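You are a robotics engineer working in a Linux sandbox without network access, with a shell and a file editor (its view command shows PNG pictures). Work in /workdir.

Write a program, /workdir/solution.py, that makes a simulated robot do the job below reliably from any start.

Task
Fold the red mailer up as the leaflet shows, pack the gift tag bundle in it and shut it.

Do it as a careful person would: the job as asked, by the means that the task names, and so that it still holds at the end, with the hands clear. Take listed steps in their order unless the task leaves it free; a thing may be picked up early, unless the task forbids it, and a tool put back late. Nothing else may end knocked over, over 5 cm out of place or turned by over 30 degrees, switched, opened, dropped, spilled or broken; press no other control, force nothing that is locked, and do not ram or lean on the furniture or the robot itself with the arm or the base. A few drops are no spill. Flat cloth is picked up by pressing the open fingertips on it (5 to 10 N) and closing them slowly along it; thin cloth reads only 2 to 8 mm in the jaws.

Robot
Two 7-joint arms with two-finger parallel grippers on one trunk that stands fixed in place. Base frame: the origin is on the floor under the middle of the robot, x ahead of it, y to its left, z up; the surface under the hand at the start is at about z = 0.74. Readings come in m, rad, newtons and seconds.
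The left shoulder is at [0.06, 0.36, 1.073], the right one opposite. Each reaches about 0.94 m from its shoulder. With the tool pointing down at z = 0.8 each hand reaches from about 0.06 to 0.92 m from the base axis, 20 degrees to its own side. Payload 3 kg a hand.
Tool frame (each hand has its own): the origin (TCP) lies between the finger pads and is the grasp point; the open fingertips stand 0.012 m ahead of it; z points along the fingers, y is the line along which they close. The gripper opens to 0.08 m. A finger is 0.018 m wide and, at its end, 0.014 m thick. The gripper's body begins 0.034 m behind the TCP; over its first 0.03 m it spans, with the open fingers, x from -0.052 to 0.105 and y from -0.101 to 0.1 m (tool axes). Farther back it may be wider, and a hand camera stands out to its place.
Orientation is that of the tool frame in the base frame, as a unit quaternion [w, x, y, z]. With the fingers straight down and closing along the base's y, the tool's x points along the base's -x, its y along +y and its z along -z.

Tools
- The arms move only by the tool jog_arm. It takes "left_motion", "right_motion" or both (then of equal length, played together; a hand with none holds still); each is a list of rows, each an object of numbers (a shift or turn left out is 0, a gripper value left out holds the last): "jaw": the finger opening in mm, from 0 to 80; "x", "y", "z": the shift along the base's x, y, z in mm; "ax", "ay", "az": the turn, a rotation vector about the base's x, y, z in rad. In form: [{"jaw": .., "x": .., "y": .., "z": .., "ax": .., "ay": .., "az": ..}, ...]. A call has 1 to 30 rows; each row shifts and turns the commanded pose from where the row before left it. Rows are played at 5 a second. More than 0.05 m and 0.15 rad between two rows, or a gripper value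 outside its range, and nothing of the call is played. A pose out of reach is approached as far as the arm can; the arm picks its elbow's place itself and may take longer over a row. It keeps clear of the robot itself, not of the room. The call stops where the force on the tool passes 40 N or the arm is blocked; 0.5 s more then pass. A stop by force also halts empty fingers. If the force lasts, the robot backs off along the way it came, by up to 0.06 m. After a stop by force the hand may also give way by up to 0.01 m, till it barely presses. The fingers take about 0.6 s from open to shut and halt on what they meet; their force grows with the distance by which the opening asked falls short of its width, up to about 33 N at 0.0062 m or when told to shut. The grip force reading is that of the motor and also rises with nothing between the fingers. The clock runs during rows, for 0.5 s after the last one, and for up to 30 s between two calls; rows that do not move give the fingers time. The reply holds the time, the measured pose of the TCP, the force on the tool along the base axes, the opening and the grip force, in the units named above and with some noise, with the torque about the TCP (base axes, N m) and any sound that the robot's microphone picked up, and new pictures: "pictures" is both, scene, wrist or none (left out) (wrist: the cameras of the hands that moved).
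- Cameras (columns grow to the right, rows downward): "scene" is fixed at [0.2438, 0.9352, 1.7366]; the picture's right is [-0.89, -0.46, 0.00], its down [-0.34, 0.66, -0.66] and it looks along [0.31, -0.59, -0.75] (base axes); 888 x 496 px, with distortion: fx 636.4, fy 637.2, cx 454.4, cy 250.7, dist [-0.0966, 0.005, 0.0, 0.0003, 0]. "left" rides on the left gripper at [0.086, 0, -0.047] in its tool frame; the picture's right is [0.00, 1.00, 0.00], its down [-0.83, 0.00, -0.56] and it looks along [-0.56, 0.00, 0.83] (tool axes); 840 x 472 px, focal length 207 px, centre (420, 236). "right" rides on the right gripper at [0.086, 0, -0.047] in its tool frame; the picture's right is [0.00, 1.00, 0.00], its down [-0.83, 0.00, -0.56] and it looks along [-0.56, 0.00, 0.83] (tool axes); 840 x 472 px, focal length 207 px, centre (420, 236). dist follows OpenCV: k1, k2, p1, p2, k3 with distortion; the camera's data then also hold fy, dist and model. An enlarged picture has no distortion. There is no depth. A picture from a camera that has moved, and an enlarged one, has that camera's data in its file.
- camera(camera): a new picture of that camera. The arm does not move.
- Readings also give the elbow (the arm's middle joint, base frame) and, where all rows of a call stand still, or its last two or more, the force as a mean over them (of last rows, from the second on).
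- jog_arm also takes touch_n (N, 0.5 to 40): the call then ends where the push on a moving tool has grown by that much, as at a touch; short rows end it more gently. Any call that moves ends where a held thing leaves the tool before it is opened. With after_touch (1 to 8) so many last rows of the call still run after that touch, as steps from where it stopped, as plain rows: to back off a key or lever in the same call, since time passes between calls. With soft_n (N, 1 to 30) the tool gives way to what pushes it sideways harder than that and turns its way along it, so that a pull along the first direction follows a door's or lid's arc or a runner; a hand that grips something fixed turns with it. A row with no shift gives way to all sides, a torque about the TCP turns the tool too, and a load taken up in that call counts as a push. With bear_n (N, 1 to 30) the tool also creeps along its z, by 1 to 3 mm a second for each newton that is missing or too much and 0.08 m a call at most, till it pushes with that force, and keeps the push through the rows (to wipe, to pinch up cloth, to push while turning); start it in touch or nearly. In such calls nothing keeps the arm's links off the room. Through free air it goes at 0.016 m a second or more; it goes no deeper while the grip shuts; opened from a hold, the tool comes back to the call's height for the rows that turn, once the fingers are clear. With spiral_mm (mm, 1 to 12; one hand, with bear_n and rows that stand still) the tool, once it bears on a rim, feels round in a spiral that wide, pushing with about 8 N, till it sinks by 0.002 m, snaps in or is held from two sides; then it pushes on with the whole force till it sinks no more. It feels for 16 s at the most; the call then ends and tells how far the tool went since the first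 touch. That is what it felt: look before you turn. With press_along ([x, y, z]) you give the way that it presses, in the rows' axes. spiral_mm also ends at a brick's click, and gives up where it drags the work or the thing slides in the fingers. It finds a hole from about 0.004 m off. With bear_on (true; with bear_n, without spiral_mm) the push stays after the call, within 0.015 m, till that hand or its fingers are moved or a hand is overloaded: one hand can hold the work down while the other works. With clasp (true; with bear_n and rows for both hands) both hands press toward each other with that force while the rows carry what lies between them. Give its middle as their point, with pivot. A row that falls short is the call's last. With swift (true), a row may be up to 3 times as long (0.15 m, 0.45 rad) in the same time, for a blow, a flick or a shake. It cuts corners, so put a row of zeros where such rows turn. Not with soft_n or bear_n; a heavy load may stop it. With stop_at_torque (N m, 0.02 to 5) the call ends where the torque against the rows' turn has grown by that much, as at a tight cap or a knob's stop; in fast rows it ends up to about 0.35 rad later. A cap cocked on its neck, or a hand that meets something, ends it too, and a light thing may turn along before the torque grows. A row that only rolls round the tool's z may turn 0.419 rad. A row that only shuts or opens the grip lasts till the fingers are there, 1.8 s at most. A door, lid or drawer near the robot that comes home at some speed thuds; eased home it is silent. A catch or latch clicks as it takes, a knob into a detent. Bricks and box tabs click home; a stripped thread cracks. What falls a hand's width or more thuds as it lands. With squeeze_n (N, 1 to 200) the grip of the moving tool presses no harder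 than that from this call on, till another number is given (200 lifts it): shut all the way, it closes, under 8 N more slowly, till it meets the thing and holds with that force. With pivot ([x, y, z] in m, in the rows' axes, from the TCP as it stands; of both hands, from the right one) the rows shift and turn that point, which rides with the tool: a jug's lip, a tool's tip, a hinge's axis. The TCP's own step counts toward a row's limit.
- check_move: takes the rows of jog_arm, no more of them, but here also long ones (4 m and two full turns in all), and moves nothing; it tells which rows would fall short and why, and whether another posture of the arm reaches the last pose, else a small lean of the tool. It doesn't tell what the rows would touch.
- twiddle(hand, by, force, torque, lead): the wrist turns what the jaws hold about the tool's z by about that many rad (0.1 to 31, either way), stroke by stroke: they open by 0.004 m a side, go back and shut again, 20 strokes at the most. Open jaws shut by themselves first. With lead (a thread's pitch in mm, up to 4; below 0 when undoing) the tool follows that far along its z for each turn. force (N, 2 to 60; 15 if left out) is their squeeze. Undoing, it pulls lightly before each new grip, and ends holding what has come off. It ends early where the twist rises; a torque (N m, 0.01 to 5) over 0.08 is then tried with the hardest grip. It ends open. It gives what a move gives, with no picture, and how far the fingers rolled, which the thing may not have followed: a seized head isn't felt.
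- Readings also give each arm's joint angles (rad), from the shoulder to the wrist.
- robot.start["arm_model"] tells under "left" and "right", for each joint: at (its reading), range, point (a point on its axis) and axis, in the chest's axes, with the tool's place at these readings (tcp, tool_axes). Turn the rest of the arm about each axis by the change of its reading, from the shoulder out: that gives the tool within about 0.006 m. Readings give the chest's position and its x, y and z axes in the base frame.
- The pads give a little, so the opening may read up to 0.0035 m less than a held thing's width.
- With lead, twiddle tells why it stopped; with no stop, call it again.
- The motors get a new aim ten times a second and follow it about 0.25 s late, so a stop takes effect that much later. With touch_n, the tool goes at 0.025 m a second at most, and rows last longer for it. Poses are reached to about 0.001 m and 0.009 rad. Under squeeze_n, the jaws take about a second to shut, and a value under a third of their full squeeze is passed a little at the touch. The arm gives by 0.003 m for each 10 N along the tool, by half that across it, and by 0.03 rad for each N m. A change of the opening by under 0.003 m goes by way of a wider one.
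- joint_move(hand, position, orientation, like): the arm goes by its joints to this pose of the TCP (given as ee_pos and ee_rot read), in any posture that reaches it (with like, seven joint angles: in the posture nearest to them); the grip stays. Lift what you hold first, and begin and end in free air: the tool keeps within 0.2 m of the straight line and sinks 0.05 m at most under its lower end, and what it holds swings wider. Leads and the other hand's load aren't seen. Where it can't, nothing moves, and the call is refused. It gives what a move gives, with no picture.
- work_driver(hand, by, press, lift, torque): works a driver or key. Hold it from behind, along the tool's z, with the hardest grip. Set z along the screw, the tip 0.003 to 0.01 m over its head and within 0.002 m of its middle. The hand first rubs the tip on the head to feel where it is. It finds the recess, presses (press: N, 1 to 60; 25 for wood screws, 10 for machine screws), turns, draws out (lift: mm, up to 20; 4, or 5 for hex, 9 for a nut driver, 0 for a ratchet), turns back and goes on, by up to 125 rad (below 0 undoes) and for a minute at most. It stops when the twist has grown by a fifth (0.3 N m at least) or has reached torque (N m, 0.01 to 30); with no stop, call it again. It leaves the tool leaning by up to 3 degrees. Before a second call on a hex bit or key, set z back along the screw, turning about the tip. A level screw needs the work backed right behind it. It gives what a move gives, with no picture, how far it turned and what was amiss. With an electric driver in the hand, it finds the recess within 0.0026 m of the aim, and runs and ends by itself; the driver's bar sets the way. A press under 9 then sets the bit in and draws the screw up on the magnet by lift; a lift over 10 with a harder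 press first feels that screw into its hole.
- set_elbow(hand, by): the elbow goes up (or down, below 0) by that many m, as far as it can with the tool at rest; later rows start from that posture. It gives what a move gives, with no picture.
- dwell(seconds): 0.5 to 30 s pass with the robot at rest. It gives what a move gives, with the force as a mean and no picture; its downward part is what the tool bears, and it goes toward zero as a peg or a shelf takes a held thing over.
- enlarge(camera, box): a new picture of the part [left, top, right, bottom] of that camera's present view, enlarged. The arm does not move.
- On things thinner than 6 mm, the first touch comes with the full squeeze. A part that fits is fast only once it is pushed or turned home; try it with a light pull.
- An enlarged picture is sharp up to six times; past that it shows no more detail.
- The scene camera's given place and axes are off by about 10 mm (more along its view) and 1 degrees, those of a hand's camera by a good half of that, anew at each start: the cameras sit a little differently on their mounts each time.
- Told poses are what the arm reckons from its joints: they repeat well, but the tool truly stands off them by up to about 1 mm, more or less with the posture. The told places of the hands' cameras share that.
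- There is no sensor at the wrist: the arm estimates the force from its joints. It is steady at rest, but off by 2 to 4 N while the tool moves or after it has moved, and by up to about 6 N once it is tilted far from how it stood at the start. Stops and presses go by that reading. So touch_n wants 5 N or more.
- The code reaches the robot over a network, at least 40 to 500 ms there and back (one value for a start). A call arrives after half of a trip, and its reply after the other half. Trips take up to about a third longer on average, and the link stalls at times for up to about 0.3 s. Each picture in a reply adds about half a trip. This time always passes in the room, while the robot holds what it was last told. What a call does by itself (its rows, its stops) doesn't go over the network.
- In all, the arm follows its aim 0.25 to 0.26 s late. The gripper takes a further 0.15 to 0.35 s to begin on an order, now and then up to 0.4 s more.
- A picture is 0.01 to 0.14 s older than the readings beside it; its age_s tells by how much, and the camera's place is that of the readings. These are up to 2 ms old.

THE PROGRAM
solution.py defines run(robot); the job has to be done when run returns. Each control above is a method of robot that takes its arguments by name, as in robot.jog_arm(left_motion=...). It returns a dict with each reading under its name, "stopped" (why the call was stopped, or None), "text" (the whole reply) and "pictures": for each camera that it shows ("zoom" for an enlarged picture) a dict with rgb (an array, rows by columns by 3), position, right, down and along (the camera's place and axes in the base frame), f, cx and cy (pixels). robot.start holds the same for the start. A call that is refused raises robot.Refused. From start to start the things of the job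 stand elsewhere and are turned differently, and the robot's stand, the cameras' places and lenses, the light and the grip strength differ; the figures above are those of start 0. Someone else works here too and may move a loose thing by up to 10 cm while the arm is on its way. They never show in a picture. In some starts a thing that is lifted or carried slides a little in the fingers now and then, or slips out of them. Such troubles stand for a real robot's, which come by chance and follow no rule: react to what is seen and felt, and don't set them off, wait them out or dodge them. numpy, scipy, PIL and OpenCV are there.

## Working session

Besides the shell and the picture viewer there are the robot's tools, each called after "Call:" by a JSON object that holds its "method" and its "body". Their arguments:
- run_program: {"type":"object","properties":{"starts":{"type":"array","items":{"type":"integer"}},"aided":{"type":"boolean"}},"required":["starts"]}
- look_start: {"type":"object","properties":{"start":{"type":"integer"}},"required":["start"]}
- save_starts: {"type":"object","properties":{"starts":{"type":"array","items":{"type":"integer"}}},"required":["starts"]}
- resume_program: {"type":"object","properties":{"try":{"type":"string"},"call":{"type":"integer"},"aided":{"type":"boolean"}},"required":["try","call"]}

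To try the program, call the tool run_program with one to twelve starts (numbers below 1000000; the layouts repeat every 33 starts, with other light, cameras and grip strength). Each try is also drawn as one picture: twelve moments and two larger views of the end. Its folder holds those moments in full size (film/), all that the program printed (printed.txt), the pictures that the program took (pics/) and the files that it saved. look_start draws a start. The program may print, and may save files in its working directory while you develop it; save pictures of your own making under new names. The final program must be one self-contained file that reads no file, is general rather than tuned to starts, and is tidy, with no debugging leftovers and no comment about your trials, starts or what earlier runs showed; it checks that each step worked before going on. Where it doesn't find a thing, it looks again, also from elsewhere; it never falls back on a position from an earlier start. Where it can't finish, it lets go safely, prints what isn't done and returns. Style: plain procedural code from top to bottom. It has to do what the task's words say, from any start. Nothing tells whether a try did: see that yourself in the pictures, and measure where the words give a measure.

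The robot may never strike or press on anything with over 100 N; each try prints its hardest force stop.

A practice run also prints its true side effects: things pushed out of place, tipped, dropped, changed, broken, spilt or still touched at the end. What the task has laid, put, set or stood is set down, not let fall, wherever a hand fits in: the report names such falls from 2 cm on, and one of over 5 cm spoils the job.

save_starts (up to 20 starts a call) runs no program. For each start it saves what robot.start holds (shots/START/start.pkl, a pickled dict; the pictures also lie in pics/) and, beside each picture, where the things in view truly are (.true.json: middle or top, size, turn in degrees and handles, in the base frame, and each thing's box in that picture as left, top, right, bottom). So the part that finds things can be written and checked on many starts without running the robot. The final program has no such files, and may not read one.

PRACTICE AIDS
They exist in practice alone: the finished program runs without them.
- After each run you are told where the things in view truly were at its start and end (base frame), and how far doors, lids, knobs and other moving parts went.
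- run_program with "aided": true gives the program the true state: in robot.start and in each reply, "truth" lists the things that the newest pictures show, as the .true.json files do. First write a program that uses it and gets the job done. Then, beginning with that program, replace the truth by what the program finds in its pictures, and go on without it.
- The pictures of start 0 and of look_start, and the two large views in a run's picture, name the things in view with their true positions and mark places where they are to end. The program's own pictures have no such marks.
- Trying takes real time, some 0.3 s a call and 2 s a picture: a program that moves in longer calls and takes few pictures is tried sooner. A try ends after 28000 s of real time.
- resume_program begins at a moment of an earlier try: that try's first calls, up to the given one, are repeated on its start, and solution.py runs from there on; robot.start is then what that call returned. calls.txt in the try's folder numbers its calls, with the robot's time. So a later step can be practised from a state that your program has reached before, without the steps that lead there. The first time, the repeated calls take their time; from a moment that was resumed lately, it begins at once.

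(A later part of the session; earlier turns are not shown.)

View /workdir/runs/058_start8/film.png

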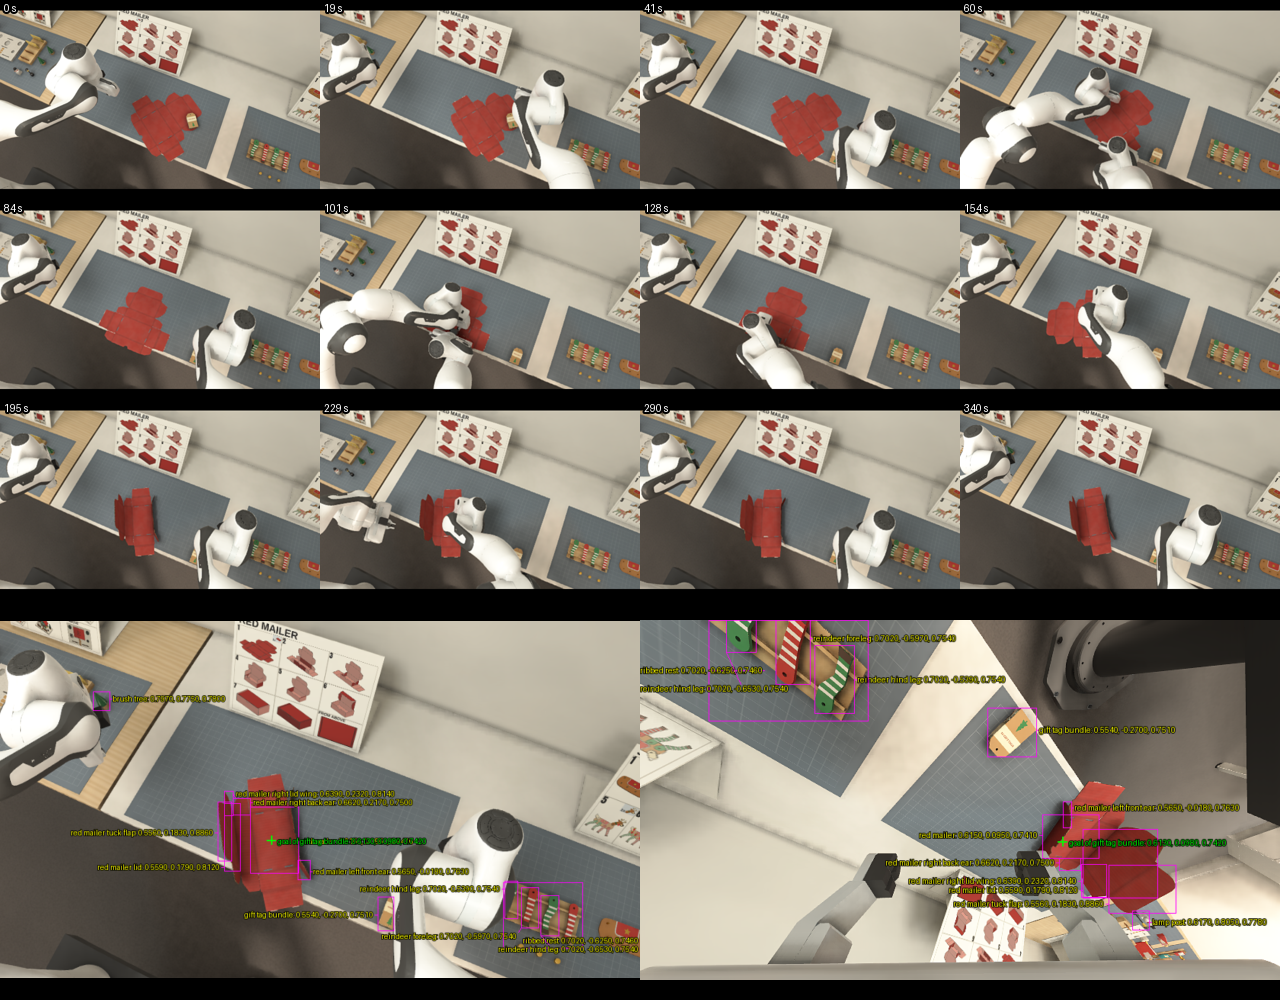

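```bash
cd /workdir && awk '/roll_side_wall|lock_side_wall/{f=1} f' runs/058_start26/log.txt | grep -v 'roll_side_wall:1[0-2]\|pinch_front\|rock' | sed -e 's/ lfe=[-0-9]*//; s/ rfe=[-0-9]*//; s/ fwa=[-0-9]*//; s/ tf=[-0-9]*//' | cut -c1-210 | sed -n 1,100p
```

```text
  roll_side_wall:14 #197 t=457 L[-71.5 -11.4 32.2] f[-2 1 3] R[52.1 -53.1 26.4] f[1 1 5] w1.9 | bwa=80 l=3 lbe=91 liwa=62 lowa=88 lwat=66 rbe=76 [-1 0 1] y-0 t0
  roll_side_wall:14 #198 t=458 L[-71.3 -10.5 24.2] f[-1 1 4] R[52.1 -53.1 26.4] f[1 1 6] w1.9 | bwa=80 lbe=90 liwa=71 lowa=88 lwat=66 rbe=76 [-1 0 1] y-0 t0
  roll_side_wall:14 #199 t=460 L[-72.7 -10.8 17.3] f[-1 -1 2] R[52.1 -53.1 26.4] f[0 1 5] w1.9 | bwa=81 lbe=89 liwa=80 lowa=88 lwat=66 rbe=76 [-1 0 1] y-0 t0
  roll_side_wall:14 #200 t=462 L[-75.3 -11.2 11.6] f[0 -1 2] R[52.0 -53.2 26.4] f[2 1 6] w1.9 | bwa=81 lbe=89 liwa=90 lowa=89 lwat=65 rbe=76 [-1 0 1] y-0 t0
  roll_side_wall:14 #201 t=463 L[-79.3 -11.4 13.1] f[-1 0 0] R[52.1 -53.2 26.4] f[1 0 5] w1.9 | bwa=81 lbe=89 liwa=101 lowa=89 lwat=64 rbe=76 [-1 0 1] y-0 t0
  roll_side_wall:14 #202 t=464 L[-82.6 -11.0 14.0] f[-0 -1 1] R[52.2 -53.1 26.4] f[2 -1 6] w1.8 | bwa=81 lbe=89 liwa=109 lowa=89 lwat=63 rbe=76 [-1 0 1] y-0 t0
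  roll_side_wall:14 #203 t=466 L[-85.1 -10.8 14.5] f[-1 -1 1] w6.0 R[51.9 -53.2 26.4] f[2 -0 6] w1.8 | bwa=82 lbe=90 liwa=116 lowa=90 lwat=64 rbe=76 [-1 0 2] y-0 t1
  close_side:10 #204 t=466 L[-85.3 -10.6 14.7] f[-3 -1 1] w6.0 R[51.6 -53.2 26.5] f[4 0 -1] w1.8 | bwa=82 lbe=90 liwa=116 lowa=90 lwat=64 rbe=76 [-1 0 2] y-0 t1
  lock_side_wall:8 #205 t=468 L[-85.4 -10.5 15.0] f[-2 0 1] R[51.2 -53.9 26.6] f[2 0 -2] w1.8 | bwa=82 lbe=90 liwa=118 lowa=90 lwat=60 rbe=76 [-2 0 2] y-0 t0
  lock_side_wall:9 #206 t=470 L[-84.6 -10.9 7.5] f[-1 -1 6] R[50.9 -53.8 26.4] f[-2 0 -1] w1.9 | bwa=82 lbe=90 liwa=110 lowa=90 lwat=66 rbe=76 [-2 0 1] y-0 t0
  lock_side_wall:11 #207 t=472 L[-85.5 -10.7 7.1] f[-2 0 7] w6.3 R[51.5 -53.7 26.4] f[1 1 -1] w1.9 | bwa=83 lbe=90 liwa=110 lowa=90 lwat=70 rbe=76 [-2 0 1] y-0 t0
  lock_side_wall:9 #208 t=473 L[-84.6 -10.6 6.8] f[-1 2 9] R[51.4 -53.8 26.4] f[1 1 -2] w1.9 | bwa=83 lbe=91 liwa=104 lowa=90 lwat=73 rbe=76 [-2 0 1] y-0 t0
  lock_side_wall:11 #209 t=474 L[-85.3 -10.7 7.1] f[-4 -1 12] w6.3 R[51.5 -53.7 26.4] f[1 1 -3] w1.9 | bwa=83 lbe=90 liwa=106 lowa=90 lwat=74 rbe=76 [-2 0 1] y-0 t0
  lock_side_wall:9 #210 t=476 L[-85.2 -10.7 5.7] f[-1 1 14] R[51.5 -53.8 26.4] f[1 1 -2] w1.9 | bwa=84 lbe=90 liwa=93 lowa=90 lwat=86 rbe=76 [-2 0 1] y-0 t0
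  lock_side_wall:11 #211 t=477 L[-85.5 -10.7 5.5] f[-3 0 15] w6.5 R[51.4 -53.8 26.4] f[1 -1 -2] w1.9 | bwa=84 lbe=90 liwa=92 lowa=90 lwat=89 rbe=76 [-2 0 1] y-0 t0
*  > heard: click, click
  lock_side_wall:14 #212 t=479 L[-84.6 -11.3 100.0] f[-0 1 -0] R[51.3 -53.6 26.4] f[1 1 -2] w1.9 | l=2 lbe=89 liwa=92 lowa=89 lwat=87 rbe=76 [-2 0 1] y-0 t0
* seen #219 t=494 [594.7 23.0 -89.0] sh0.65 err[3.0 -0.8 0.0] back=90 lid=-18 flap=-27 fe+=70 be+=74 | l=2 rbe=76 rlwi=21
  close_side:6 #226 t=510 L[-52.5 -53.0 27.2] f[1 1 7] w1.9 | bwa=84 l=2 lbe=89 liwa=92 lowa=89 lwat=87 rbe=75 rowa=25 [-1 0 1] y0 t0
  roll_side_wall:14 #231 t=524 L[-53.7 -52.7 27.0] f[-2 2 8] w1.9 R[71.9 -12.9 33.7] f[1 1 0] | bwa=84 lbe=89 liwa=92 lowa=89 lwat=87 rbe=90 riwa=36 rlwi=62 rowa=90 rwat=92 [-2 1 1] y1 t0
  roll_side_wall:14 #232 t=525 L[-53.7 -52.8 27.0] f[-2 2 7] w1.9 R[71.6 -13.2 25.3] f[-0 -1 1] | bwa=84 lbe=89 liwa=92 lowa=89 lwat=87 rbe=90 riwa=45 rlwi=60 rowa=90 rwat=93 [-2 1 1] y0 t0
  roll_side_wall:14 #233 t=526 L[-53.6 -52.8 27.0] f[-2 2 7] w1.9 R[73.3 -12.7 17.9] f[-2 1 0] | bwa=84 lbe=89 liwa=92 lowa=89 lwat=87 rbe=90 riwa=54 rlwi=58 rowa=90 rwat=94 [-2 1 1] y0 t0
  roll_side_wall:14 #234 t=527 L[-53.5 -52.8 27.0] f[-3 2 7] w1.9 R[75.8 -13.2 13.0] f[-2 0 1] | bwa=84 lbe=89 liwa=92 lowa=89 lwat=87 rbe=90 riwa=64 rlwi=56 rowa=90 rwat=94 [-2 1 1] y0 t0
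  roll_side_wall:14 #235 t=528 L[-53.3 -52.9 27.0] f[-3 2 8] w1.9 R[79.0 -13.5 13.7] f[-3 -0 -1] | bwa=84 lbe=89 liwa=92 lowa=89 lwat=87 rbe=89 riwa=72 rlwi=53 rowa=89 rwat=93 [-2 1 1] y0 t0
  roll_side_wall:14 #236 t=529 L[-51.5 -53.0 27.1] f[2 3 8] w1.9 R[81.2 -13.5 15.1] f[-4 -3 -2] | bwa=84 lbe=89 liwa=92 lowa=89 lwat=87 rbe=89 riwa=86 rlwi=52 rowa=89 rwat=84 [0 0 1] y0 t0
  roll_side_wall:14 #237 t=531 L[-51.9 -52.9 27.3] f[1 3 7] w1.9 R[83.9 -13.3 16.2] f[-3 -0 -1] w6.1 | bwa=84 lbe=89 liwa=92 lowa=89 lwat=87 rbe=90 riwa=108 rlwi=48 rowa=90 rwat=72 [0 1 1] y0 t0
  close_side:10 #238 t=532 L[-51.7 -53.1 27.4] f[2 3 0] w1.9 R[84.1 -13.4 16.3] f[-3 -1 -1] w6.1 | bwa=84 lbe=89 liwa=92 lowa=89 lwat=87 rbe=90 riwa=108 rlwi=48 rowa=90 rwat=72 [0 0 1] y0 t0
  lock_side_wall:8 #239 t=534 L[-51.9 -53.3 27.2] f[1 2 0] w1.9 R[84.4 -13.3 16.2] f[-2 -1 -1] | bwa=84 lbe=89 liwa=92 lowa=89 lwat=87 rbe=90 riwa=106 rlwi=47 rowa=90 rwat=75 [0 0 1] y0 t0
  lock_side_wall:9 #240 t=535 L[-52.0 -53.4 27.1] f[2 2 0] w1.9 R[84.6 -13.8 6.6] f[-2 -1 2] | bwa=84 lbe=89 liwa=92 lowa=89 lwat=87 rbe=89 riwa=95 rlwi=48 rowa=90 rwat=86 [0 0 1] y0 t0
  lock_side_wall:11 #241 t=536 L[-51.4 -53.4 27.1] f[3 3 0] w1.9 R[84.2 -13.8 6.3] f[-3 -2 1] w6.5 | bwa=84 lbe=89 liwa=92 lowa=89 lwat=87 rbe=89 riwa=95 rlwi=48 rowa=90 rwat=86 [0 0 1] y0 t0
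  lock_side_wall:9 #242 t=537 L[-51.4 -53.3 27.1] f[3 3 1] w1.9 R[84.4 -13.7 6.0] f[-3 -1 5] | bwa=84 lbe=89 liwa=92 lowa=89 lwat=87 rbe=89 riwa=91 rlwi=48 rowa=90 rwat=88 [0 0 1] y0 t0
*  > heard: click, click
  lock_side_wall:14 #243 t=539 L[-52.9 -52.9 27.0] f[-1 2 0] w1.9 R[85.0 -13.0 100.9] f[0 0 -2] | l=-5 lbe=89 liwa=92 lowa=89 lwat=87 rbe=89 riwa=91 rlwi=55 rowa=89 rwat=89 [-1 1 1] y0 t0
* seen #256 t=564 [594.2 22.9 -88.3] sh0.65 err[-1.0 1.9 -0.7] back=85 lid=0 flap=-27 | rbe=89 riwa=91 rlwi=55 rowa=89 rwat=89
* bundle #258 [407.0 -245.0 0.0] true [406 -245 751 0]
* bundle #260 [408.0 -245.0 0.0] true [406 -245 751 0]
  move_bundle:7 #261 t=570 R[261.6 -193.9 34.2] f[-0 -0 -0] | bwa=84 l=-5 rbe=89 riwa=91 rlwi=55 rowa=89 rwat=89 [-1 2 1] y-1 t0
  move_bundle:8 #262 t=571 R[261.9 -193.7 9.4] f[1 -0 0] | bwa=84 rbe=89 riwa=91 rlwi=55 rowa=89 rwat=89 [-1 2 1] y-1 t0
  move_bundle:9 #263 t=574 R[261.9 -193.6 9.4] f[1 2 -0] w48.8 | bwa=84 rbe=89 riwa=91 rlwi=55 rowa=89 rwat=89 [-1 2 1] y-1 t0
  move_bundle:14 #267 t=581 R[-0.9 -0.0 21.6] f[1 1 -0] w48.8 | bwa=84 l=-5 lbe=89 liwa=92 lowa=89 lwat=87 rbe=89 riwa=91 rowa=89 rwat=89 [-1 2 1] y-1 t0
  move_bundle:15 #268 t=582 R[-0.2 0.3 11.3] f[2 0 3] w48.8 | bwa=84 l=-5 lbe=89 liwa=92 lowa=89 lwat=87 rbe=89 riwa=91 rowa=89 rwat=89 [-1 2 1] y-1 t0
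  move_bundle:16 #269 t=583 R[-0.6 0.3 10.3] f[-0 0 1] | bwa=84 l=-5 lbe=89 liwa=92 lowa=89 lwat=87 rbe=89 riwa=91 rowa=89 rwat=89 [-1 2 1] y-1 t0
  move_bundle:17 #270 t=584 R[-0.2 -0.2 109.8] f[1 1 -1] | bwa=84 l=-5 liwa=92 lowa=89 lwat=87 riwa=91 rlwi=55 rowa=89 rwat=89 [-1 2 1] y-1 t0
* bundle #276 [594.0 24.0 0.0] true [592 23 753 1]
* seen #281 t=602 [597.7 24.0 -88.2] sh0.61 err[-0.1 -1.7 -0.8] back=88 lid=-7 flap=-1 | l=-5 rbe=89 riwa=91 rlwi=55 rowa=89 rwat=89
  fold_wing:11 #286 t=616 L[-32.6 -54.2 23.8] f[-0 0 1] w1.6 R[110.9 127.3 102.4] f[2 -1 -3] | bwa=84 lbe=89 liwa=92 lowa=89 lwat=87 rbe=89 riwa=91 rlwi=55 rowa=90 rwat=89 [1 -1 1] y0 t0
  fold_wing:12 #287 t=620 L[-32.5 -54.1 23.7] f[-1 1 1] w1.6 R[58.8 77.5 102.9] f[2 0 -3] | bwa=84 l=-3 lbe=89 liwa=92 lowa=89 lwat=87 rbe=89 riwa=91 rlwi=131 rwat=88 [1 -1 1] y0 t0
  fold_wing:14 #288 t=622 L[-32.2 -54.0 23.9] f[-0 2 1] w1.6 R[55.9 65.1 102.8] f[1 -0 -2] | bwa=84 l=-18 lbe=89 liwa=92 lowa=89 lwat=87 rbe=89 riwa=91 rlwi=106 rwat=88 [1 -1 1] y0 t0
  fold_wing:14 #289 t=623 L[-32.1 -54.1 23.8] f[0 1 0] w1.6 R[55.6 59.8 102.2] f[-0 2 -2] w46.4 | l=-14 lbe=89 liwa=92 lowa=89 lwat=87 rbe=89 riwa=91 rlwi=104 rowa=89 rwat=88 [1 -1 1] y0 t0
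  fold_wing:14 #290 t=624 L[-32.0 -54.3 23.9] f[0 0 1] w1.6 R[56.0 56.9 102.2] f[-1 2 -2] w45.6 | l=-12 lbe=89 liwa=92 lowa=89 lwat=87 rbe=89 riwa=91 rlwi=104 rowa=89 rwat=88 [2 -1 2] y0 t0
  fold_wing:14 #291 t=625 L[-32.1 -54.2 24.1] f[-0 -0 1] w1.6 R[55.9 55.7 102.6] f[1 3 -3] w45.3 | l=-12 lbe=89 liwa=92 lowa=89 lwat=87 rbe=89 riwa=91 rlwi=104 rowa=89 rwat=88 [2 -1 2] y0 t1
  fold_wing:15 #292 t=627 L[-32.1 -54.2 23.9] f[0 -0 0] w1.6 R[55.8 55.6 102.6] f[1 2 -3] w45.3 | l=-12 lbe=89 liwa=92 lowa=89 lwat=87 rbe=89 riwa=91 rlwi=104 rowa=89 rwat=88 [2 -1 2] y0 t1
  fold_wing:17 #293 t=628 L[-32.6 -54.2 23.7] f[-1 0 0] w1.6 R[61.0 54.9 102.7] f[-0 1 -3] | l=-4 lbe=89 liwa=92 lowa=89 lwat=87 rbe=89 riwa=91 rlwi=72 rowa=89 rwat=88 [1 -1 1] y0 t0
  fold_wing:18 #294 t=630 L[-32.4 -54.2 23.8] f[-2 -0 1] w1.6 R[165.9 38.9 102.6] f[-0 1 -2] | bwa=84 lbe=89 liwa=92 lowa=89 lwat=87 rbe=89 riwa=91 rlwi=72 rowa=89 rwat=88 [1 -1 1] y0 t0
  release_front_wall:2 #295 t=632 L[-32.2 -54.1 17.6] f[-2 -0 2] R[165.6 39.0 102.6] f[1 1 -3] | bwa=84 lbe=89 liwa=92 lowa=89 lwat=87 rbe=89 riwa=91 rlwi=72 rowa=89 rwat=88 [1 -1 1] y0 t0
* seen #301 t=644 [599.1 22.7 -88.2] sh0.83 err[-0.4 -2.1 0.2] back=92 lid=-10 flap=-12 | l=-4 rbe=89 riwa=91 rlwi=72 rowa=89 rwat=88
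  fold_wing:11 #306 t=657 L[-110.2 127.9 100.9] f[-3 2 1] R[32.6 -53.1 22.8] f[-0 -0 -1] w1.6 | bwa=84 l=-3 lbe=89 liwa=92 lwat=87 rbe=89 riwa=91 rowa=89 rwat=88 [-3 -0 1] y0 t0
  fold_wing:12 #307 t=661 L[-57.5 78.4 100.3] f[-3 1 1] R[32.6 -53.1 22.8] f[1 0 -1] w1.6 | bwa=84 l=-4 lbe=89 liwa=92 llwi=133 lwat=87 rbe=89 riwa=91 rowa=89 rwat=88 [-3 1 2] y-1 t1
  fold_wing:14 #308 t=662 L[-54.4 66.0 101.1] f[-1 1 1] R[32.8 -53.0 22.8] f[0 1 0] w1.6 | bwa=84 l=-13 lbe=89 liwa=92 llwi=125 lwat=87 rbe=89 riwa=91 rowa=89 rwat=88 [-3 1 1] y-1 t0
  fold_wing:14 #309 t=664 L[-50.7 58.0 99.9] f[4 1 2] w31.3 R[30.1 -52.6 24.4] f[-4 2 -0] w1.5 | bwa=84 l=-8 lbe=89 liwa=92 llwi=139 lwat=87 rbe=89 riwa=91 rowa=89 rwat=88 [-6 1 3] y0 t1
  fold_wing:14 #310 t=665 L[-50.6 56.9 100.1] f[4 3 1] w30.7 R[29.9 -53.3 24.2] f[-6 1 -1] w1.5 | bwa=84 l=-8 lbe=89 liwa=92 llwi=140 lwat=87 rbe=89 riwa=91 rowa=89 rwat=88 [-7 0 4] y0 t1
  fold_wing:14 #311 t=666 L[-51.4 55.6 101.2] f[4 4 1] w30.7 R[29.7 -53.7 24.1] f[-6 -0 -1] w1.5 | bwa=84 l=-8 lbe=89 liwa=92 llwi=139 lwat=87 rbe=89 riwa=91 rowa=89 rwat=88 [-7 0 4] y1 t1
  fold_wing:15 #312 t=667 L[-51.4 55.6 101.2] f[4 4 1] w30.6 R[29.7 -53.7 24.0] f[-6 -1 -1] w1.5 | bwa=84 l=-8 lbe=89 liwa=92 llwi=140 lwat=87 rbe=89 riwa=91 rowa=89 rwat=88 [-7 0 4] y1 t2
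  fold_wing:17 #313 t=669 L[-59.1 55.1 101.1] f[-1 3 1] R[32.9 -53.3 22.6] f[-1 -0 -3] w1.5 | l=-4 lbe=89 liwa=92 llwi=80 lowa=89 lwat=87 rbe=89 riwa=91 rowa=89 rwat=88 [-3 -0 1] y0 t0
  fold_wing:18 #314 t=671 L[-164.0 39.9 101.0] f[-0 3 0] R[33.0 -53.3 22.6] f[1 0 -1] w1.5 | bwa=84 lbe=89 liwa=92 llwi=80 lowa=89 lwat=87 rbe=89 riwa=91 rowa=89 rwat=88 [-3 -0 1] y0 t0
  release_front_wall:2 #315 t=673 L[-164.1 39.9 100.8] f[-0 3 -0] R[32.9 -53.3 17.1] f[1 0 -1] | bwa=84 lbe=89 liwa=92 llwi=80 lowa=89 lwat=87 rbe=89 riwa=91 rowa=89 rwat=88 [-4 7 1] y1 t0
* seen #320 t=684 [607.7 27.7 -87.1] sh0.85 err[0.6 -1.8 0.1] back=99 lid=-20 flap=-9 | rbe=89 riwa=91 rlwi=72 rowa=89 rwat=88
  carry:8 #324 t=695 R[60.0 -129.5 23.1] f[-1 -1 -2] w1.6 | bwa=84 l=-3 lbe=89 liwa=92 llwi=80 lowa=89 lwat=87 riwa=91 rowa=89 rwat=88 [9 -93 2] y87 t1
  release_front_wall:2 #325 t=698 R[59.9 -129.5 17.1] f[0 0 1] | bwa=84 l=-3 lbe=89 liwa=92 llwi=80 lowa=89 lwat=87 riwa=91 rowa=89 rwat=88 [9 -93 1] y87 t0
* seen #331 t=711 [514.0 16.3 0.4] sh0.89 err[0.9 -2.3 -0.4] back=84 lid=-1 flap=0 | riwa=91 rlwi=72 rowa=89 rwat=88
  shut_lid:14 #333 t=718 L[-0.9 81.4 81.8] f[3 2 1] R[-0.6 -63.6 35.7] f[-1 -1 -2] | bwa=84 l=-3 liwa=92 llwi=80 lowa=89 lwat=87 riwa=91 rlwi=72 rwat=88 [1 -2 1] y-0 t0
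  shut_lid:16 #334 t=720 L[0.6 38.0 78.9] f[-2 19 24] R[0.1 -67.3 36.2] f[-0 -7 -3] | bwa=86 l=36 lbe=89 liwa=85 llwi=80 lwat=95 rbe=89 rlwi=70 rwat=98 [2 -7 1] y-0 t0
  shut_lid:17 #335 t=722 L[-1.3 31.6 69.8] f[2 2 0] R[-0.1 -143.3 75.8] f[0 -1 -1] | bwa=86 l=6 lbe=89 liwa=85 llwi=80 lowa=90 lwat=94 rbe=89 riwa=83 rlwi=68 rwat=97 [2 -33 1] y-0 t0
  shut_lid:18 #336 t=724 L[-0.9 25.7 53.0] f[2 1 1] R[0.2 -143.3 75.9] f[1 -1 -2] | bwa=87 l=11 lbe=89 liwa=85 llwi=80 lowa=90 lwat=94 rbe=89 riwa=83 rlwi=68 rwat=97 [1 -40 1] y1 t0
  shut_lid:19 #337 t=726 L[-1.0 25.4 53.2] f[1 2 1] R[-0.5 -86.5 55.5] f[0 -1 0] | bwa=87 l=11 lbe=89 liwa=85 llwi=80 lwat=94 rbe=89 riwa=83 rlwi=68 rwat=97 [1 -41 1] y1 t0
* STOPPED stopped in row 5 (right hand): the force on the tool passed its limit at 40 N (the reading [0.27 0.48 0.33 2.26 1.02 0.30 -1.99] [0.27 0.45 0.27 2.29 1.15 0.38 -2.16]
  back_out:6 #338 t=727 L[-1.0 25.3 53.2] f[1 2 1] R[-0.6 -86.5 55.5] f[-1 -1 -1] | bwa=87 l=11 lbe=89 liwa=85 llwi=80 lowa=90 lwat=94 rbe=89 rlwi=68 rwat=97 [3 -41 1] y2 t0
  back_out:7 #339 t=729 L[-1.0 25.4 53.2] f[2 2 1] R[-1.1 -111.4 98.2] f[0 -1 -3] | bwa=87 l=11 lbe=89 liwa=85 llwi=80 lowa=90 lwat=94 rbe=89 riwa=83 rlwi=68 rwat=97 [3 -41 1] y2 t0
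  back_out:6 #340 t=731 L[-1.0 25.5 53.2] f[2 2 1] R[-1.2 -111.1 98.2] f[-0 -1 -3] | bwa=87 l=11 lbe=89 liwa=85 llwi=80 lowa=90 lwat=94 rbe=89 riwa=83 rlwi=68 rwat=97 [3 -41 1] y2 t0
  back_out:7 #341 t=732 L[-0.7 48.7 97.5] f[1 1 0] R[-1.2 -111.1 98.1] f[-1 -0 -2] | bwa=87 l=6 lbe=89 liwa=85 llwi=80 lwat=94 rbe=89 rlwi=68 rwat=97 [3 -41 1] y2 t0
* BLOCKED shut_lid
* seen #348 t=746 [517.2 -23.9 2.1] sh0.89 err[-0.2 -1.0 -0.1] back=86 lid=5 flap=25 | riwa=83 rlwi=68 rowa=90 rwat=97
  shut_lid:14 #350 t=754 L[1.1 83.0 81.8] f[2 2 1] R[0.3 -63.6 35.4] f[0 -1 -3] | bwa=87 l=6 liwa=85 llwi=80 lwat=94 riwa=83 rlwi=68 rowa=90 rwat=97 [-0 -1 1] y-0 t0
  shut_lid:16 #351 t=756 L[2.7 38.0 77.7] f[-2 15 19] R[0.6 -66.3 35.6] f[0 -5 -3] | bwa=87 l=35 lbe=89 liwa=84 llwi=80 lwat=96 rbe=89 rlwi=65 rwat=98 [2 -6 1] y-0 t0
  shut_lid:17 #352 t=758 L[0.7 33.4 70.3] f[2 1 1] R[0.4 -143.8 75.1] f[-0 -0 -3] | bwa=88 l=6 lbe=90 liwa=84 llwi=80 lwat=96 rbe=90 riwa=83 rlwi=64 rowa=90 rwat=97 [1 -30 1] y1 t0
  shut_lid:18 #353 t=760 L[0.9 26.5 53.0] f[1 2 2] R[0.6 -143.8 75.1] f[-1 -1 -2] | bwa=89 l=10 lbe=90 liwa=84 llwi=80 lowa=90 lwat=95 rbe=90 riwa=83 rlwi=64 rowa=90 rwat=97 [1 -36 1] y-0 t0
  shut_lid:19 #354 t=761 L[0.9 26.5 53.2] f[2 2 2] R[0.1 -86.1 53.5] f[0 -0 -1] | bwa=89 l=10 lbe=90 liwa=84 llwi=80 lwat=95 rbe=90 riwa=83 rlwi=64 rwat=97 [1 -36 1] y-0 t0
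  shut_lid:20 #355 t=763 L[1.2 45.8 57.0] f[2 2 2] R[0.3 -86.2 53.0] f[-0 2 -0] | bwa=89 l=6 liwa=84 llwi=80 lowa=90 lwat=95 riwa=83 rlwi=64 rowa=90 rwat=97 [1 -36 1] y-0 t0
  shut_lid:21 #356 t=764 L[-0.4 47.4 50.0] f[2 0 2] R[0.0 -86.5 52.7] f[0 -0 -1] | bwa=89 l=6 lbe=90 liwa=84 llwi=80 lowa=90 lwat=95 rbe=90 riwa=83 rwat=97 [1 -36 1] y-0 t0
  shut_lid:22 #357 t=766 L[-0.2 47.8 50.0] f[2 1 2] R[1.8 -86.4 52.4] f[-0 -1 4] | bwa=89 l=5 lbe=90 liwa=84 llwi=80 lwat=95 rbe=90 riwa=83 rowa=90 rwat=97 [2 -35 1] y-0 t0
* STOPPED stopped in row 6 (right hand): the force on the tool passed its limit at 47 N (the reading [0.34 0.51 0.25 2.20 1.45 0.43 -2.35] [0.27 0.43 0.17 2.30 1.13 0.46 -2.24]
  back_out:6 #358 t=768 L[-0.5 47.4 50.0] f[2 1 1] R[1.3 -86.6 51.9] f[-0 -1 3] | bwa=89 l=5 lbe=90 liwa=84 llwi=80 lowa=90 lwat=95 rbe=90 riwa=83 rwat=97 [4 -35 1] y1 t0
  back_out:7 #359 t=769 L[-0.3 47.4 49.8] f[2 2 1] R[0.6 -111.5 94.8] f[1 1 -3] | bwa=89 l=5 lbe=90 liwa=84 llwi=80 lwat=95 rbe=90 riwa=83 rlwi=64 rwat=97 [4 -35 1] y1 t0
  back_out:6 #360 t=772 L[-0.5 47.4 50.0] f[2 2 1] R[0.7 -111.6 94.8] f[0 -0 -3] | bwa=89 l=5 lbe=90 liwa=84 llwi=80 lowa=90 lwat=95 rbe=90 rlwi=64 rwat=97 [4 -35 1] y1 t0
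  back_out:7 #361 t=773 L[-1.2 77.9 89.8] f[2 1 0] R[0.8 -111.6 94.7] f[-0 -1 -3] | bwa=89 l=5 lbe=90 liwa=84 llwi=80 lowa=90 lwat=95 rlwi=64 rwat=97 [4 -35 1] y1 t0
* BLOCKED shut_lid
* seen #369 t=790 [521.0 -57.0 3.1] sh0.89 err[0.9 -2.0 -0.1] back=88 lid=5 flap=22 | l=5 riwa=83 rlwi=64 rowa=90 rwat=97
  carry:8 #373 t=800 R[-39.8 20.0 23.4] f[-0 -0 -0] w1.6 | bwa=89 l=1 lbe=90 liwa=84 llwi=80 lowa=90 lwat=95 riwa=83 rowa=90 rwat=96 [-2 71 2] y-3 t1
  release_front_wall:2 #374 t=802 R[-39.6 20.2 16.9] f[1 0 0] | bwa=89 l=1 lbe=90 liwa=84 llwi=80 lowa=90 lwat=95 riwa=83 rowa=90 rwat=96 [-2 71 1] y-3 t0
* seen #384 t=820 [514.8 13.9 0.5] sh0.79 err[0.2 0.1 -0.5] back=84 lid=7 flap=1 | riwa=83 rlwi=64 rowa=90 rwat=96
```

```bash
cd /workdir && f() { grep -A1 'fold_wing' runs/$1/log.txt | grep -v '^--\|release\|back_out' | sed -E 's/ (lfe|rfe|fwa|tf|lbe|rbe|liwa|riwa|lowa|rowa|lwat|rwat)=[-0-9]*//g' | cut -c1-175 | head -$2; }; for r in 058_start4 058_start11; do echo == $r; f $r 32; done;  for r in 058_start32 058_start5; do echo == $r; f $r 24; done
```

```text
== 058_start4
  fold_wing:11 #270 t=612 L[-33.7 -53.7 21.8] f[-1 -0 1] w1.7 R[109.4 128.1 101.9] f[1 -2 2] | bwa=85 rlwi=20 [0 0 1] y0 t0
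  fold_wing:12 #271 t=617 L[-33.9 -53.7 21.8] f[-1 -0 2] w1.7 R[57.2 77.7 102.2] f[2 -1 0] | bwa=85 l=-4 rlwi=128 [-0 1 1] y1 t0
  fold_wing:14 #272 t=618 L[-33.8 -53.6 21.9] f[-0 0 1] w1.7 R[53.9 65.2 102.1] f[1 -1 1] | l=-14 rlwi=117 [-0 1 1] y1 t0
  fold_wing:14 #273 t=620 L[-30.1 -52.9 24.1] f[6 3 4] w1.9 R[49.2 56.6 100.8] f[-6 -4 1] w31.5 | bwa=84 l=-7 rlwi=138 [5 2 4] y-1 t1
  fold_wing:14 #274 t=622 L[-33.6 -53.9 22.1] f[-1 0 1] w1.7 R[54.1 56.9 102.2] f[1 -1 0] | l=3 rlwi=159 [0 0 1] y0 t0
* STOPPED stopped in row 3 (right hand): the held thing left the tool; the commanded pose is now the [0.27 0.68 0.24 1.95 -0.28 0.55 -0.92] [-0.17 0.87 0.56 1.69 1.10 0.73 -2.
  fold_wing:14 #275 t=623 L[-33.8 -53.8 22.9] f[0 1 0] w1.7 R[54.6 57.6 102.0] f[0 -1 1] | l=3 rlwi=159 [0 0 2] y0 t0
  fold_wing:14 #276 t=624 L[-34.0 -54.2 22.5] f[-2 -2 0] w1.7 R[55.6 55.9 102.5] f[3 2 0] w4.8 | l=6 rlwi=172 [0 -1 2] y0 t0
  fold_wing:15 #277 t=626 L[-34.0 -54.1 22.6] f[-2 -2 -0] w1.7 R[55.7 55.7 102.7] f[3 2 0] w4.6 | l=6 rlwi=172 [0 -1 2] y0 t0
  fold_wing:17 #278 t=628 L[-33.7 -53.8 22.8] f[-0 0 0] w1.7 R[59.8 55.1 101.8] f[-0 0 -0] | l=-3 rlwi=99 [0 0 2] y1 t0
  fold_wing:18 #279 t=630 L[-33.6 -53.9 22.8] f[-0 0 -0] w1.7 R[165.2 39.8 101.8] f[-1 0 -0] | bwa=84 rlwi=98 [0 0 2] y1 t0
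  fold_wing:11 #290 t=656 L[-111.2 127.6 101.2] f[-2 2 0] R[32.0 -54.1 23.8] f[-0 -1 1] w1.7 | bwa=84 [-0 -1 2] y-0 t1
  fold_wing:12 #291 t=661 L[-58.5 77.7 102.1] f[-3 -1 -0] R[32.4 -53.6 23.9] f[1 -0 2] w1.7 | bwa=84 l=-2 llwi=131 [1 -0 2] y-0 t1
  fold_wing:14 #292 t=662 L[-56.3 65.6 102.4] f[-3 1 0] R[32.4 -53.7 23.9] f[1 0 2] w1.7 | bwa=84 l=-7 llwi=132 [1 -0 2] y-0 t1
  fold_wing:14 #293 t=663 L[-55.7 59.6 102.3] f[-2 1 0] R[32.4 -53.7 23.9] f[1 1 2] w1.7 | l=-8 llwi=137 [-0 -0 2] y-0 t1
  fold_wing:14 #294 t=665 L[-55.7 57.5 102.1] f[-3 -0 -0] R[32.3 -53.9 23.9] f[1 1 2] w1.7 | llwi=157 [-0 -0 2] y-0 t1
  fold_wing:14 #295 t=667 L[-56.1 55.6 102.2] f[-6 -1 -0] w4.4 R[32.3 -54.1 23.9] f[1 0 2] w1.7 | l=4 llwi=172 [-0 -1 2] y-0 t1
  fold_wing:15 #296 t=668 L[-56.1 55.5 102.2] f[-5 -1 -1] w4.4 R[32.4 -54.1 23.9] f[1 0 2] w1.7 | l=4 llwi=172 [-0 -1 2] y-0 t1
  fold_wing:17 #297 t=670 L[-60.7 54.3 102.3] f[-2 1 0] R[32.1 -54.1 23.9] f[1 0 2] w1.7 | l=-2 llwi=99 [-0 -1 2] y-0 t1
  fold_wing:18 #298 t=673 L[-166.3 39.2 102.0] f[-2 1 0] R[31.7 -54.3 23.9] f[0 -0 1] w1.7 | bwa=84 llwi=98 [-0 -1 2] y-0 t1
== 058_start11
  fold_wing:11 #263 t=554 L[-32.9 -55.0 23.9] f[-0 1 3] w1.6 R[111.1 128.5 100.9] f[2 -1 -1] | bwa=84 rlwi=19 [1 -3 1] y-1 t0
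  fold_wing:12 #264 t=558 L[-33.2 -54.7 24.0] f[-0 1 4] w1.6 R[58.2 77.9 101.6] f[2 -3 -1] | bwa=84 l=-5 rlwi=132 [1 -2 1] y-0 t0
  fold_wing:14 #265 t=560 L[-33.2 -54.7 24.0] f[0 0 4] w1.6 R[55.4 66.1 101.4] f[3 -3 -1] | bwa=84 l=-9 rlwi=135 [1 -2 1] y-0 t0
  fold_wing:14 #266 t=561 L[-33.2 -54.7 24.0] f[0 0 4] w1.6 R[55.4 59.9 101.7] f[3 -2 -2] | bwa=84 l=-9 rlwi=140 [1 -2 1] y-0 t0
  fold_wing:14 #267 t=563 L[-33.2 -54.7 24.0] f[0 0 3] w1.6 R[55.1 58.0 101.7] f[1 -1 -1] | l=-2 rlwi=159 [1 -2 1] y-0 t0
  fold_wing:14 #268 t=564 L[-33.2 -54.8 24.0] f[-0 0 3] w1.6 R[55.4 56.0 101.7] f[2 -1 -1] w5.3 | l=3 rlwi=172 [1 -2 1] y-0 t0
  fold_wing:15 #269 t=566 L[-33.2 -54.8 24.0] f[-0 0 4] w1.6 R[55.4 55.9 101.7] f[1 -1 -1] w5.3 | l=3 rlwi=172 [1 -2 1] y-0 t0
  fold_wing:17 #270 t=568 L[-33.1 -54.8 24.0] f[-0 0 4] w1.6 R[59.9 55.0 101.9] f[2 -1 -1] | l=-3 rlwi=97 [1 -2 1] y-0 t0
  fold_wing:18 #271 t=571 L[-33.0 -54.9 24.0] f[-1 1 5] w1.6 R[165.7 39.9 101.4] f[1 -2 -1] | bwa=84 rlwi=97 [1 -2 1] y-0 t0
  fold_wing:11 #282 t=597 L[-110.8 125.9 101.1] f[-2 4 0] R[33.1 -53.6 24.1] f[0 -0 1] w1.6 | bwa=84 rlwi=97 [0 1 2] y-0 t1
  fold_wing:12 #283 t=602 L[-58.9 76.0 101.5] f[-2 4 2] R[33.2 -53.3 24.1] f[0 -1 2] w1.6 | bwa=85 l=-2 llwi=130 [1 1 2] y-0 t1
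  fold_wing:14 #284 t=603 L[-56.9 63.9 101.2] f[-3 6 1] R[33.3 -53.2 24.1] f[0 -1 3] w1.6 | l=-6 llwi=131 [1 1 2] y-0 t1
  fold_wing:14 #285 t=604 L[-56.6 58.0 101.4] f[-1 4 3] R[33.3 -53.2 24.1] f[1 -0 3] w1.6 | l=-6 llwi=136 [1 1 1] y-0 t0
  fold_wing:14 #286 t=606 L[-56.6 55.9 101.4] f[-1 5 1] R[33.3 -53.4 24.1] f[-0 -1 3] w1.6 | l=1 llwi=155 [1 1 2] y-0 t1
  fold_wing:14 #287 t=607 L[-57.1 54.7 101.9] f[-1 7 2] w5.0 R[33.3 -53.6 23.9] f[1 -2 3] w1.6 | l=5 llwi=172 [0 1 2] y-0 t1
  fold_wing:15 #288 t=609 L[-57.1 54.6 101.8] f[-2 7 2] w5.0 R[33.3 -53.6 23.9] f[1 -2 3] w1.6 | l=5 llwi=172 [0 1 2] y-0 t1
  fold_wing:17 #289 t=611 L[-61.2 53.4 101.3] f[-1 5 2] R[33.3 -53.4 23.9] f[1 -1 3] w1.6 | llwi=98 [1 1 1] y-0 t0
  fold_wing:18 #290 t=613 L[-167.3 37.8 101.0] f[-0 4 -0] R[33.2 -53.4 23.9] f[1 -1 3] w1.6 | bwa=85 llwi=97 [0 1 1] y-0 t1
* BLOCKED fold_wing
* seen #301 t=634 [658.4 21.8 -85.8] sh0.89 err[0.7 -2.4 -0.2] back=88 lid=-3 flap=-8 w-=80 | rlwi=97
  fold_wing:11 #317 t=669 L[-109.2 127.2 102.7] f[-2 4 -0] R[34.6 -53.9 23.7] f[1 -2 2] w1.6 | bwa=85 llwi=97 rlwi=97 [-0 0 1] y-0 t0
  fold_wing:12 #318 t=674 L[-58.3 78.0 102.1] f[-2 3 2] R[34.6 -53.7 23.8] f[-0 -1 2] w1.6 | bwa=85 l=-2 llwi=134 [-0 0 1] y-0 t0
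  fold_wing:14 #319 t=675 L[-55.0 65.3 102.3] f[-2 5 2] R[34.6 -53.6 23.8] f[1 -2 2] w1.6 | bwa=85 l=-6 llwi=136 [-0 0 1] y-0 t0
  fold_wing:14 #320 t=676 L[-54.7 59.4 102.1] f[-1 4 2] R[34.6 -53.6 23.8] f[1 -1 2] w1.6 | l=-5 llwi=142 [-0 0 1] y-0 t0
  fold_wing:14 #321 t=677 L[-54.5 57.4 102.2] f[-0 4 2] R[34.5 -53.6 23.8] f[1 -2 2] w1.6 | llwi=158 [-0 0 1] y-0 t0
  fold_wing:14 #322 t=678 L[-55.3 55.6 102.3] f[-1 5 2] w4.6 R[34.5 -53.9 23.8] f[1 -2 3] w1.6 | l=4 llwi=172 [-0 0 1] y1 t0
  fold_wing:15 #323 t=680 L[-55.4 55.4 102.5] f[-2 4 2] w4.5 R[34.5 -53.9 23.8] f[1 -2 3] w1.6 | l=4 llwi=172 [-0 0 1] y1 t0
  fold_wing:17 #324 t=682 L[-59.6 54.8 101.9] f[0 3 2] R[34.5 -53.6 23.8] f[1 -1 3] w1.6 | l=-2 llwi=102 [-0 0 1] y-0 t0
  fold_wing:18 #325 t=684 L[-164.5 39.6 102.5] f[-1 6 0] R[34.4 -53.5 23.8] f[-0 -0 2] w1.6 | bwa=85 llwi=101 rlwi=97 [-0 0 1] y-0 t0
* BLOCKED fold_wing
* seen #337 t=709 [666.4 19.3 -89.4] sh0.88 err[1.3 -2.4 0.4] back=86 lid=-1 flap=2 w-=105 | l=-1 rlwi=97
  fold_wing:11 #352 t=742 L[-110.6 128.3 102.1] f[-2 5 2] R[32.4 -53.5 23.8] f[-0 -1 2] w1.5 | bwa=85 llwi=101 rlwi=97 [0 -0 1] y-0 t0
== 058_start32
  fold_wing:11 #287 t=713 L[-33.6 -53.4 23.7] f[1 -1 5] w1.7 R[111.1 128.2 101.5] f[2 2 4] | bwa=85 rlwi=-1 [-2 -2 1] y-0 t0
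  fold_wing:12 #288 t=718 L[-33.8 -53.4 23.4] f[-1 1 3] w1.7 R[58.2 77.4 102.3] f[2 1 3] | bwa=86 l=-3 rlwi=130 [-3 -1 1] y-0 t0
  fold_wing:14 #289 t=719 L[-33.5 -53.5 23.4] f[-1 0 4] w1.7 R[56.1 65.6 101.8] f[1 1 3] | l=-9 rlwi=130 [-3 -1 1] y-0 t0
  fold_wing:14 #290 t=721 L[-33.5 -53.5 23.4] f[-0 0 4] w1.7 R[56.0 59.2 102.5] f[2 1 3] | l=-9 rlwi=135 [-3 -1 1] y-0 t0
  fold_wing:14 #291 t=722 L[-33.4 -53.5 23.4] f[-1 0 5] w1.7 R[55.8 57.2 103.0] f[2 1 4] | l=-2 rlwi=155 [-3 -1 1] y-0 t0
  fold_wing:14 #292 t=724 L[-33.4 -53.6 23.4] f[-1 0 5] w1.7 R[56.0 55.8 102.0] f[2 1 3] w4.7 | l=3 rlwi=172 [-3 -1 1] y-0 t0
  fold_wing:15 #293 t=726 L[-33.3 -53.6 23.4] f[-1 0 5] w1.7 R[56.1 55.8 102.0] f[2 1 3] w4.7 | l=3 rlwi=172 [-3 -1 1] y-0 t0
  fold_wing:17 #294 t=728 L[-33.1 -53.5 23.5] f[-0 1 5] w1.7 R[60.8 54.4 102.0] f[1 1 3] | rlwi=107 [-3 -1 1] y-0 t0
  fold_wing:18 #295 t=731 L[-32.9 -53.5 23.5] f[1 1 4] w1.7 R[165.7 39.8 102.2] f[1 1 2] | bwa=86 rlwi=98 [-2 -1 1] y-0 t0
* BLOCKED fold_wing
* seen #308 t=765 [686.6 13.7 -84.9] sh0.72 err[-2.4 -0.4 -0.1] back=97 lid=-14 flap=-3 w+=66 | rlwi=98
  fold_wing:11 #313 t=780 L[-33.0 -54.2 22.4] f[1 -1 -1] w1.8 R[109.2 127.8 101.8] f[3 1 3] | bwa=86 rlwi=98 [-3 -2 1] y-0 t0
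  fold_wing:12 #314 t=785 L[-33.4 -54.2 22.4] f[2 -2 -0] w1.8 R[57.7 78.3 101.9] f[2 0 3] | bwa=86 l=-2 rlwi=134 [-3 -1 1] y-0 t0
  fold_wing:14 #315 t=786 L[-33.4 -54.1 22.5] f[1 -2 -1] w1.8 R[54.9 65.8 101.7] f[1 0 3] | bwa=86 l=-4 rlwi=139 [-3 -1 1] y-0 t0
  fold_wing:14 #316 t=788 L[-33.4 -54.2 22.5] f[1 -2 -1] w1.8 R[55.0 59.7 102.2] f[2 1 3] | l=-7 rlwi=140 [-4 -2 1] y-0 t0
  fold_wing:14 #317 t=790 L[-33.3 -54.2 22.5] f[1 -1 -1] w1.8 R[54.7 57.7 102.2] f[2 1 4] | l=-3 rlwi=157 [-3 -2 1] y-0 t0
  fold_wing:14 #318 t=791 L[-33.5 -53.9 22.5] f[-0 -0 -1] w1.8 R[55.1 55.6 102.1] f[2 -1 4] w4.3 | l=3 rlwi=172 [-3 -1 1] y-0 t0
  fold_wing:15 #319 t=793 L[-33.5 -54.0 22.5] f[-1 -0 -1] w1.8 R[55.2 55.6 102.2] f[3 -1 4] w4.3 | l=3 rlwi=172 [-2 -1 1] y-0 t0
  fold_wing:17 #320 t=795 L[-33.2 -54.3 22.5] f[-0 -2 -1] w1.8 R[59.4 55.2 101.9] f[2 1 4] | l=-2 rlwi=107 [-3 -2 1] y-0 t0
  fold_wing:18 #321 t=798 L[-33.3 -54.2 22.5] f[0 -2 -0] w1.8 R[165.3 40.2 101.7] f[1 2 2] | bwa=86 rlwi=102 [-3 -2 1] y-0 t0
  fold_wing:11 #332 t=830 L[-110.5 127.4 100.5] f[5 1 1] R[33.5 -53.8 23.4] f[1 -2 3] w1.8 | bwa=86 llwi=31 rlwi=102 [-3 -0 2] y0 t1
  fold_wing:12 #333 t=834 L[-59.3 78.1 101.0] f[2 0 -1] R[33.7 -53.4 23.4] f[1 -2 4] w1.8 | bwa=86 l=-6 llwi=132 [-2 -0 1] y0 t0
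  fold_wing:14 #334 t=836 L[-55.6 65.3 101.2] f[3 -1 1] R[33.7 -53.3 23.4] f[1 -1 3] w1.8 | bwa=84 l=-15 llwi=112 [-2 -0 1] y0 t0
  fold_wing:14 #335 t=838 L[-54.5 59.0 100.8] f[5 -0 2] w43.9 R[33.5 -53.2 23.3] f[1 -0 3] w1.8 | l=-11 llwi=112 [-1 1 1] y-1 t0
== 058_start5
  fold_wing:11 #302 t=680 L[-32.1 -53.3 23.4] f[0 0 1] w1.6 R[111.1 129.2 101.2] f[-1 3 -2] | bwa=84 rlwi=16 [1 1 1] y0 t0
  fold_wing:12 #303 t=685 L[-32.3 -53.5 23.5] f[-1 1 0] w1.6 R[57.9 78.8 102.1] f[1 1 -1] | bwa=85 l=-2 rlwi=131 [-0 1 1] y0 t0
  fold_wing:14 #304 t=686 L[-32.3 -53.2 23.5] f[-1 1 0] w1.6 R[55.8 66.6 101.8] f[0 2 -2] | l=-18 rlwi=102 [-0 1 1] y0 t0
  fold_wing:14 #305 t=687 L[-31.9 -53.4 23.4] f[1 -1 0] w1.6 R[55.0 61.3 101.2] f[-2 4 -1] w47.0 | l=-14 rlwi=101 [1 1 1] y0 t0
  fold_wing:14 #306 t=688 L[-31.9 -53.5 23.6] f[1 -1 1] w1.6 R[55.0 59.2 101.6] f[-2 5 -1] w46.4 | l=-13 rlwi=101 [1 1 2] y0 t1
  fold_wing:14 #307 t=690 L[-31.9 -53.6 23.6] f[1 -2 1] w1.6 R[54.9 57.3 101.0] f[-1 6 -0] w45.8 | l=-12 rlwi=102 [1 1 2] y0 t1
  fold_wing:15 #308 t=691 L[-31.9 -53.5 23.6] f[1 -2 1] w1.6 R[54.9 57.3 101.1] f[-1 6 -0] w45.8 | l=-12 rlwi=102 [1 1 2] y0 t1
  fold_wing:17 #309 t=693 L[-32.5 -53.2 23.4] f[-1 1 1] w1.6 R[60.2 55.9 101.2] f[-1 3 -1] | l=-7 rlwi=67 [-0 1 1] y0 t0
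  fold_wing:18 #310 t=696 L[-32.4 -53.4 23.5] f[0 0 2] w1.6 R[165.4 40.8 102.1] f[-1 2 -1] | bwa=84 rlwi=66 [-0 1 1] y0 t0
* BLOCKED fold_wing
* seen #327 t=727 [648.9 27.2 -91.3] sh0.78 err[1.2 0.1 0.3] back=86 lid=-7 flap=1 w+=52 | l=-6 rlwi=66
  fold_wing:11 #332 t=742 L[-33.3 -53.5 22.8] f[0 -1 2] w1.3 R[110.8 127.2 101.6] f[-1 2 -2] | bwa=84 rlwi=66 [1 0 1] y0 t0
  fold_wing:12 #333 t=747 L[-33.3 -53.4 22.8] f[-0 0 1] w1.3 R[59.3 77.1 101.9] f[2 1 -1] | bwa=84 l=-6 rlwi=126 [1 0 1] y0 t0
  fold_wing:14 #334 t=748 L[-33.2 -53.5 22.8] f[0 -0 1] w1.3 R[56.2 65.1 101.8] f[1 3 -2] | bwa=84 l=-7 rlwi=76 [1 0 1] y0 t0
  fold_wing:14 #335 t=749 L[-33.3 -53.8 22.7] f[-0 -1 1] w1.3 R[57.0 59.7 101.7] f[1 5 -1] w31.0 | l=-7 rlwi=75 [1 0 1] y0 t0
  fold_wing:14 #336 t=750 L[-33.2 -54.2 22.6] f[0 -2 0] w1.3 R[56.4 57.1 101.9] f[1 6 -2] w30.1 | l=-5 rlwi=76 [1 -1 1] y0 t0
  fold_wing:14 #337 t=752 L[-33.2 -54.3 22.6] f[-0 -3 1] w1.3 R[56.5 56.0 102.0] f[0 7 -2] w30.1 | l=-6 rlwi=76 [1 -1 1] y0 t0
  fold_wing:15 #338 t=753 L[-33.2 -54.3 22.6] f[0 -3 1] w1.3 R[56.5 55.9 102.0] f[0 6 -2] w30.1 | l=-6 rlwi=76 [1 -1 1] y0 t0
  fold_wing:17 #339 t=755 L[-33.2 -53.5 22.7] f[1 0 1] w1.3 R[60.9 54.6 101.8] f[-0 2 -2] | l=-5 rlwi=68 [1 0 1] y0 t0
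  fold_wing:18 #340 t=757 L[-33.3 -53.6 22.7] f[0 0 0] w1.3 R[166.0 39.4 101.9] f[-1 2 -2] | bwa=85 rlwi=68 [1 0 1] y0 t0
  fold_wing:11 #351 t=785 L[-110.6 128.0 101.4] f[-1 -1 2] R[32.7 -54.5 22.0] f[0 -1 0] w1.6 | bwa=85 [-1 -1 1] y-0 t0
  fold_wing:12 #352 t=790 L[-59.5 78.2 101.4] f[-2 -2 2] R[32.7 -54.5 22.0] f[1 -0 1] w1.6 | bwa=85 l=-5 llwi=132 [0 -1 2] y-0 t1
  fold_wing:14 #353 t=791 L[-56.6 66.2 101.5] f[-0 -2 3] R[32.8 -54.3 22.0] f[1 -0 0] w1.6 | bwa=85 l=-10 llwi=133 [0 -1 1] y-0 t1
  fold_wing:14 #354 t=792 L[-56.5 60.9 101.7] f[-0 -3 2] R[32.7 -54.4 22.0] f[1 -1 0] w1.6 | l=-10 llwi=138 [0 -1 1] y-0 t0
```

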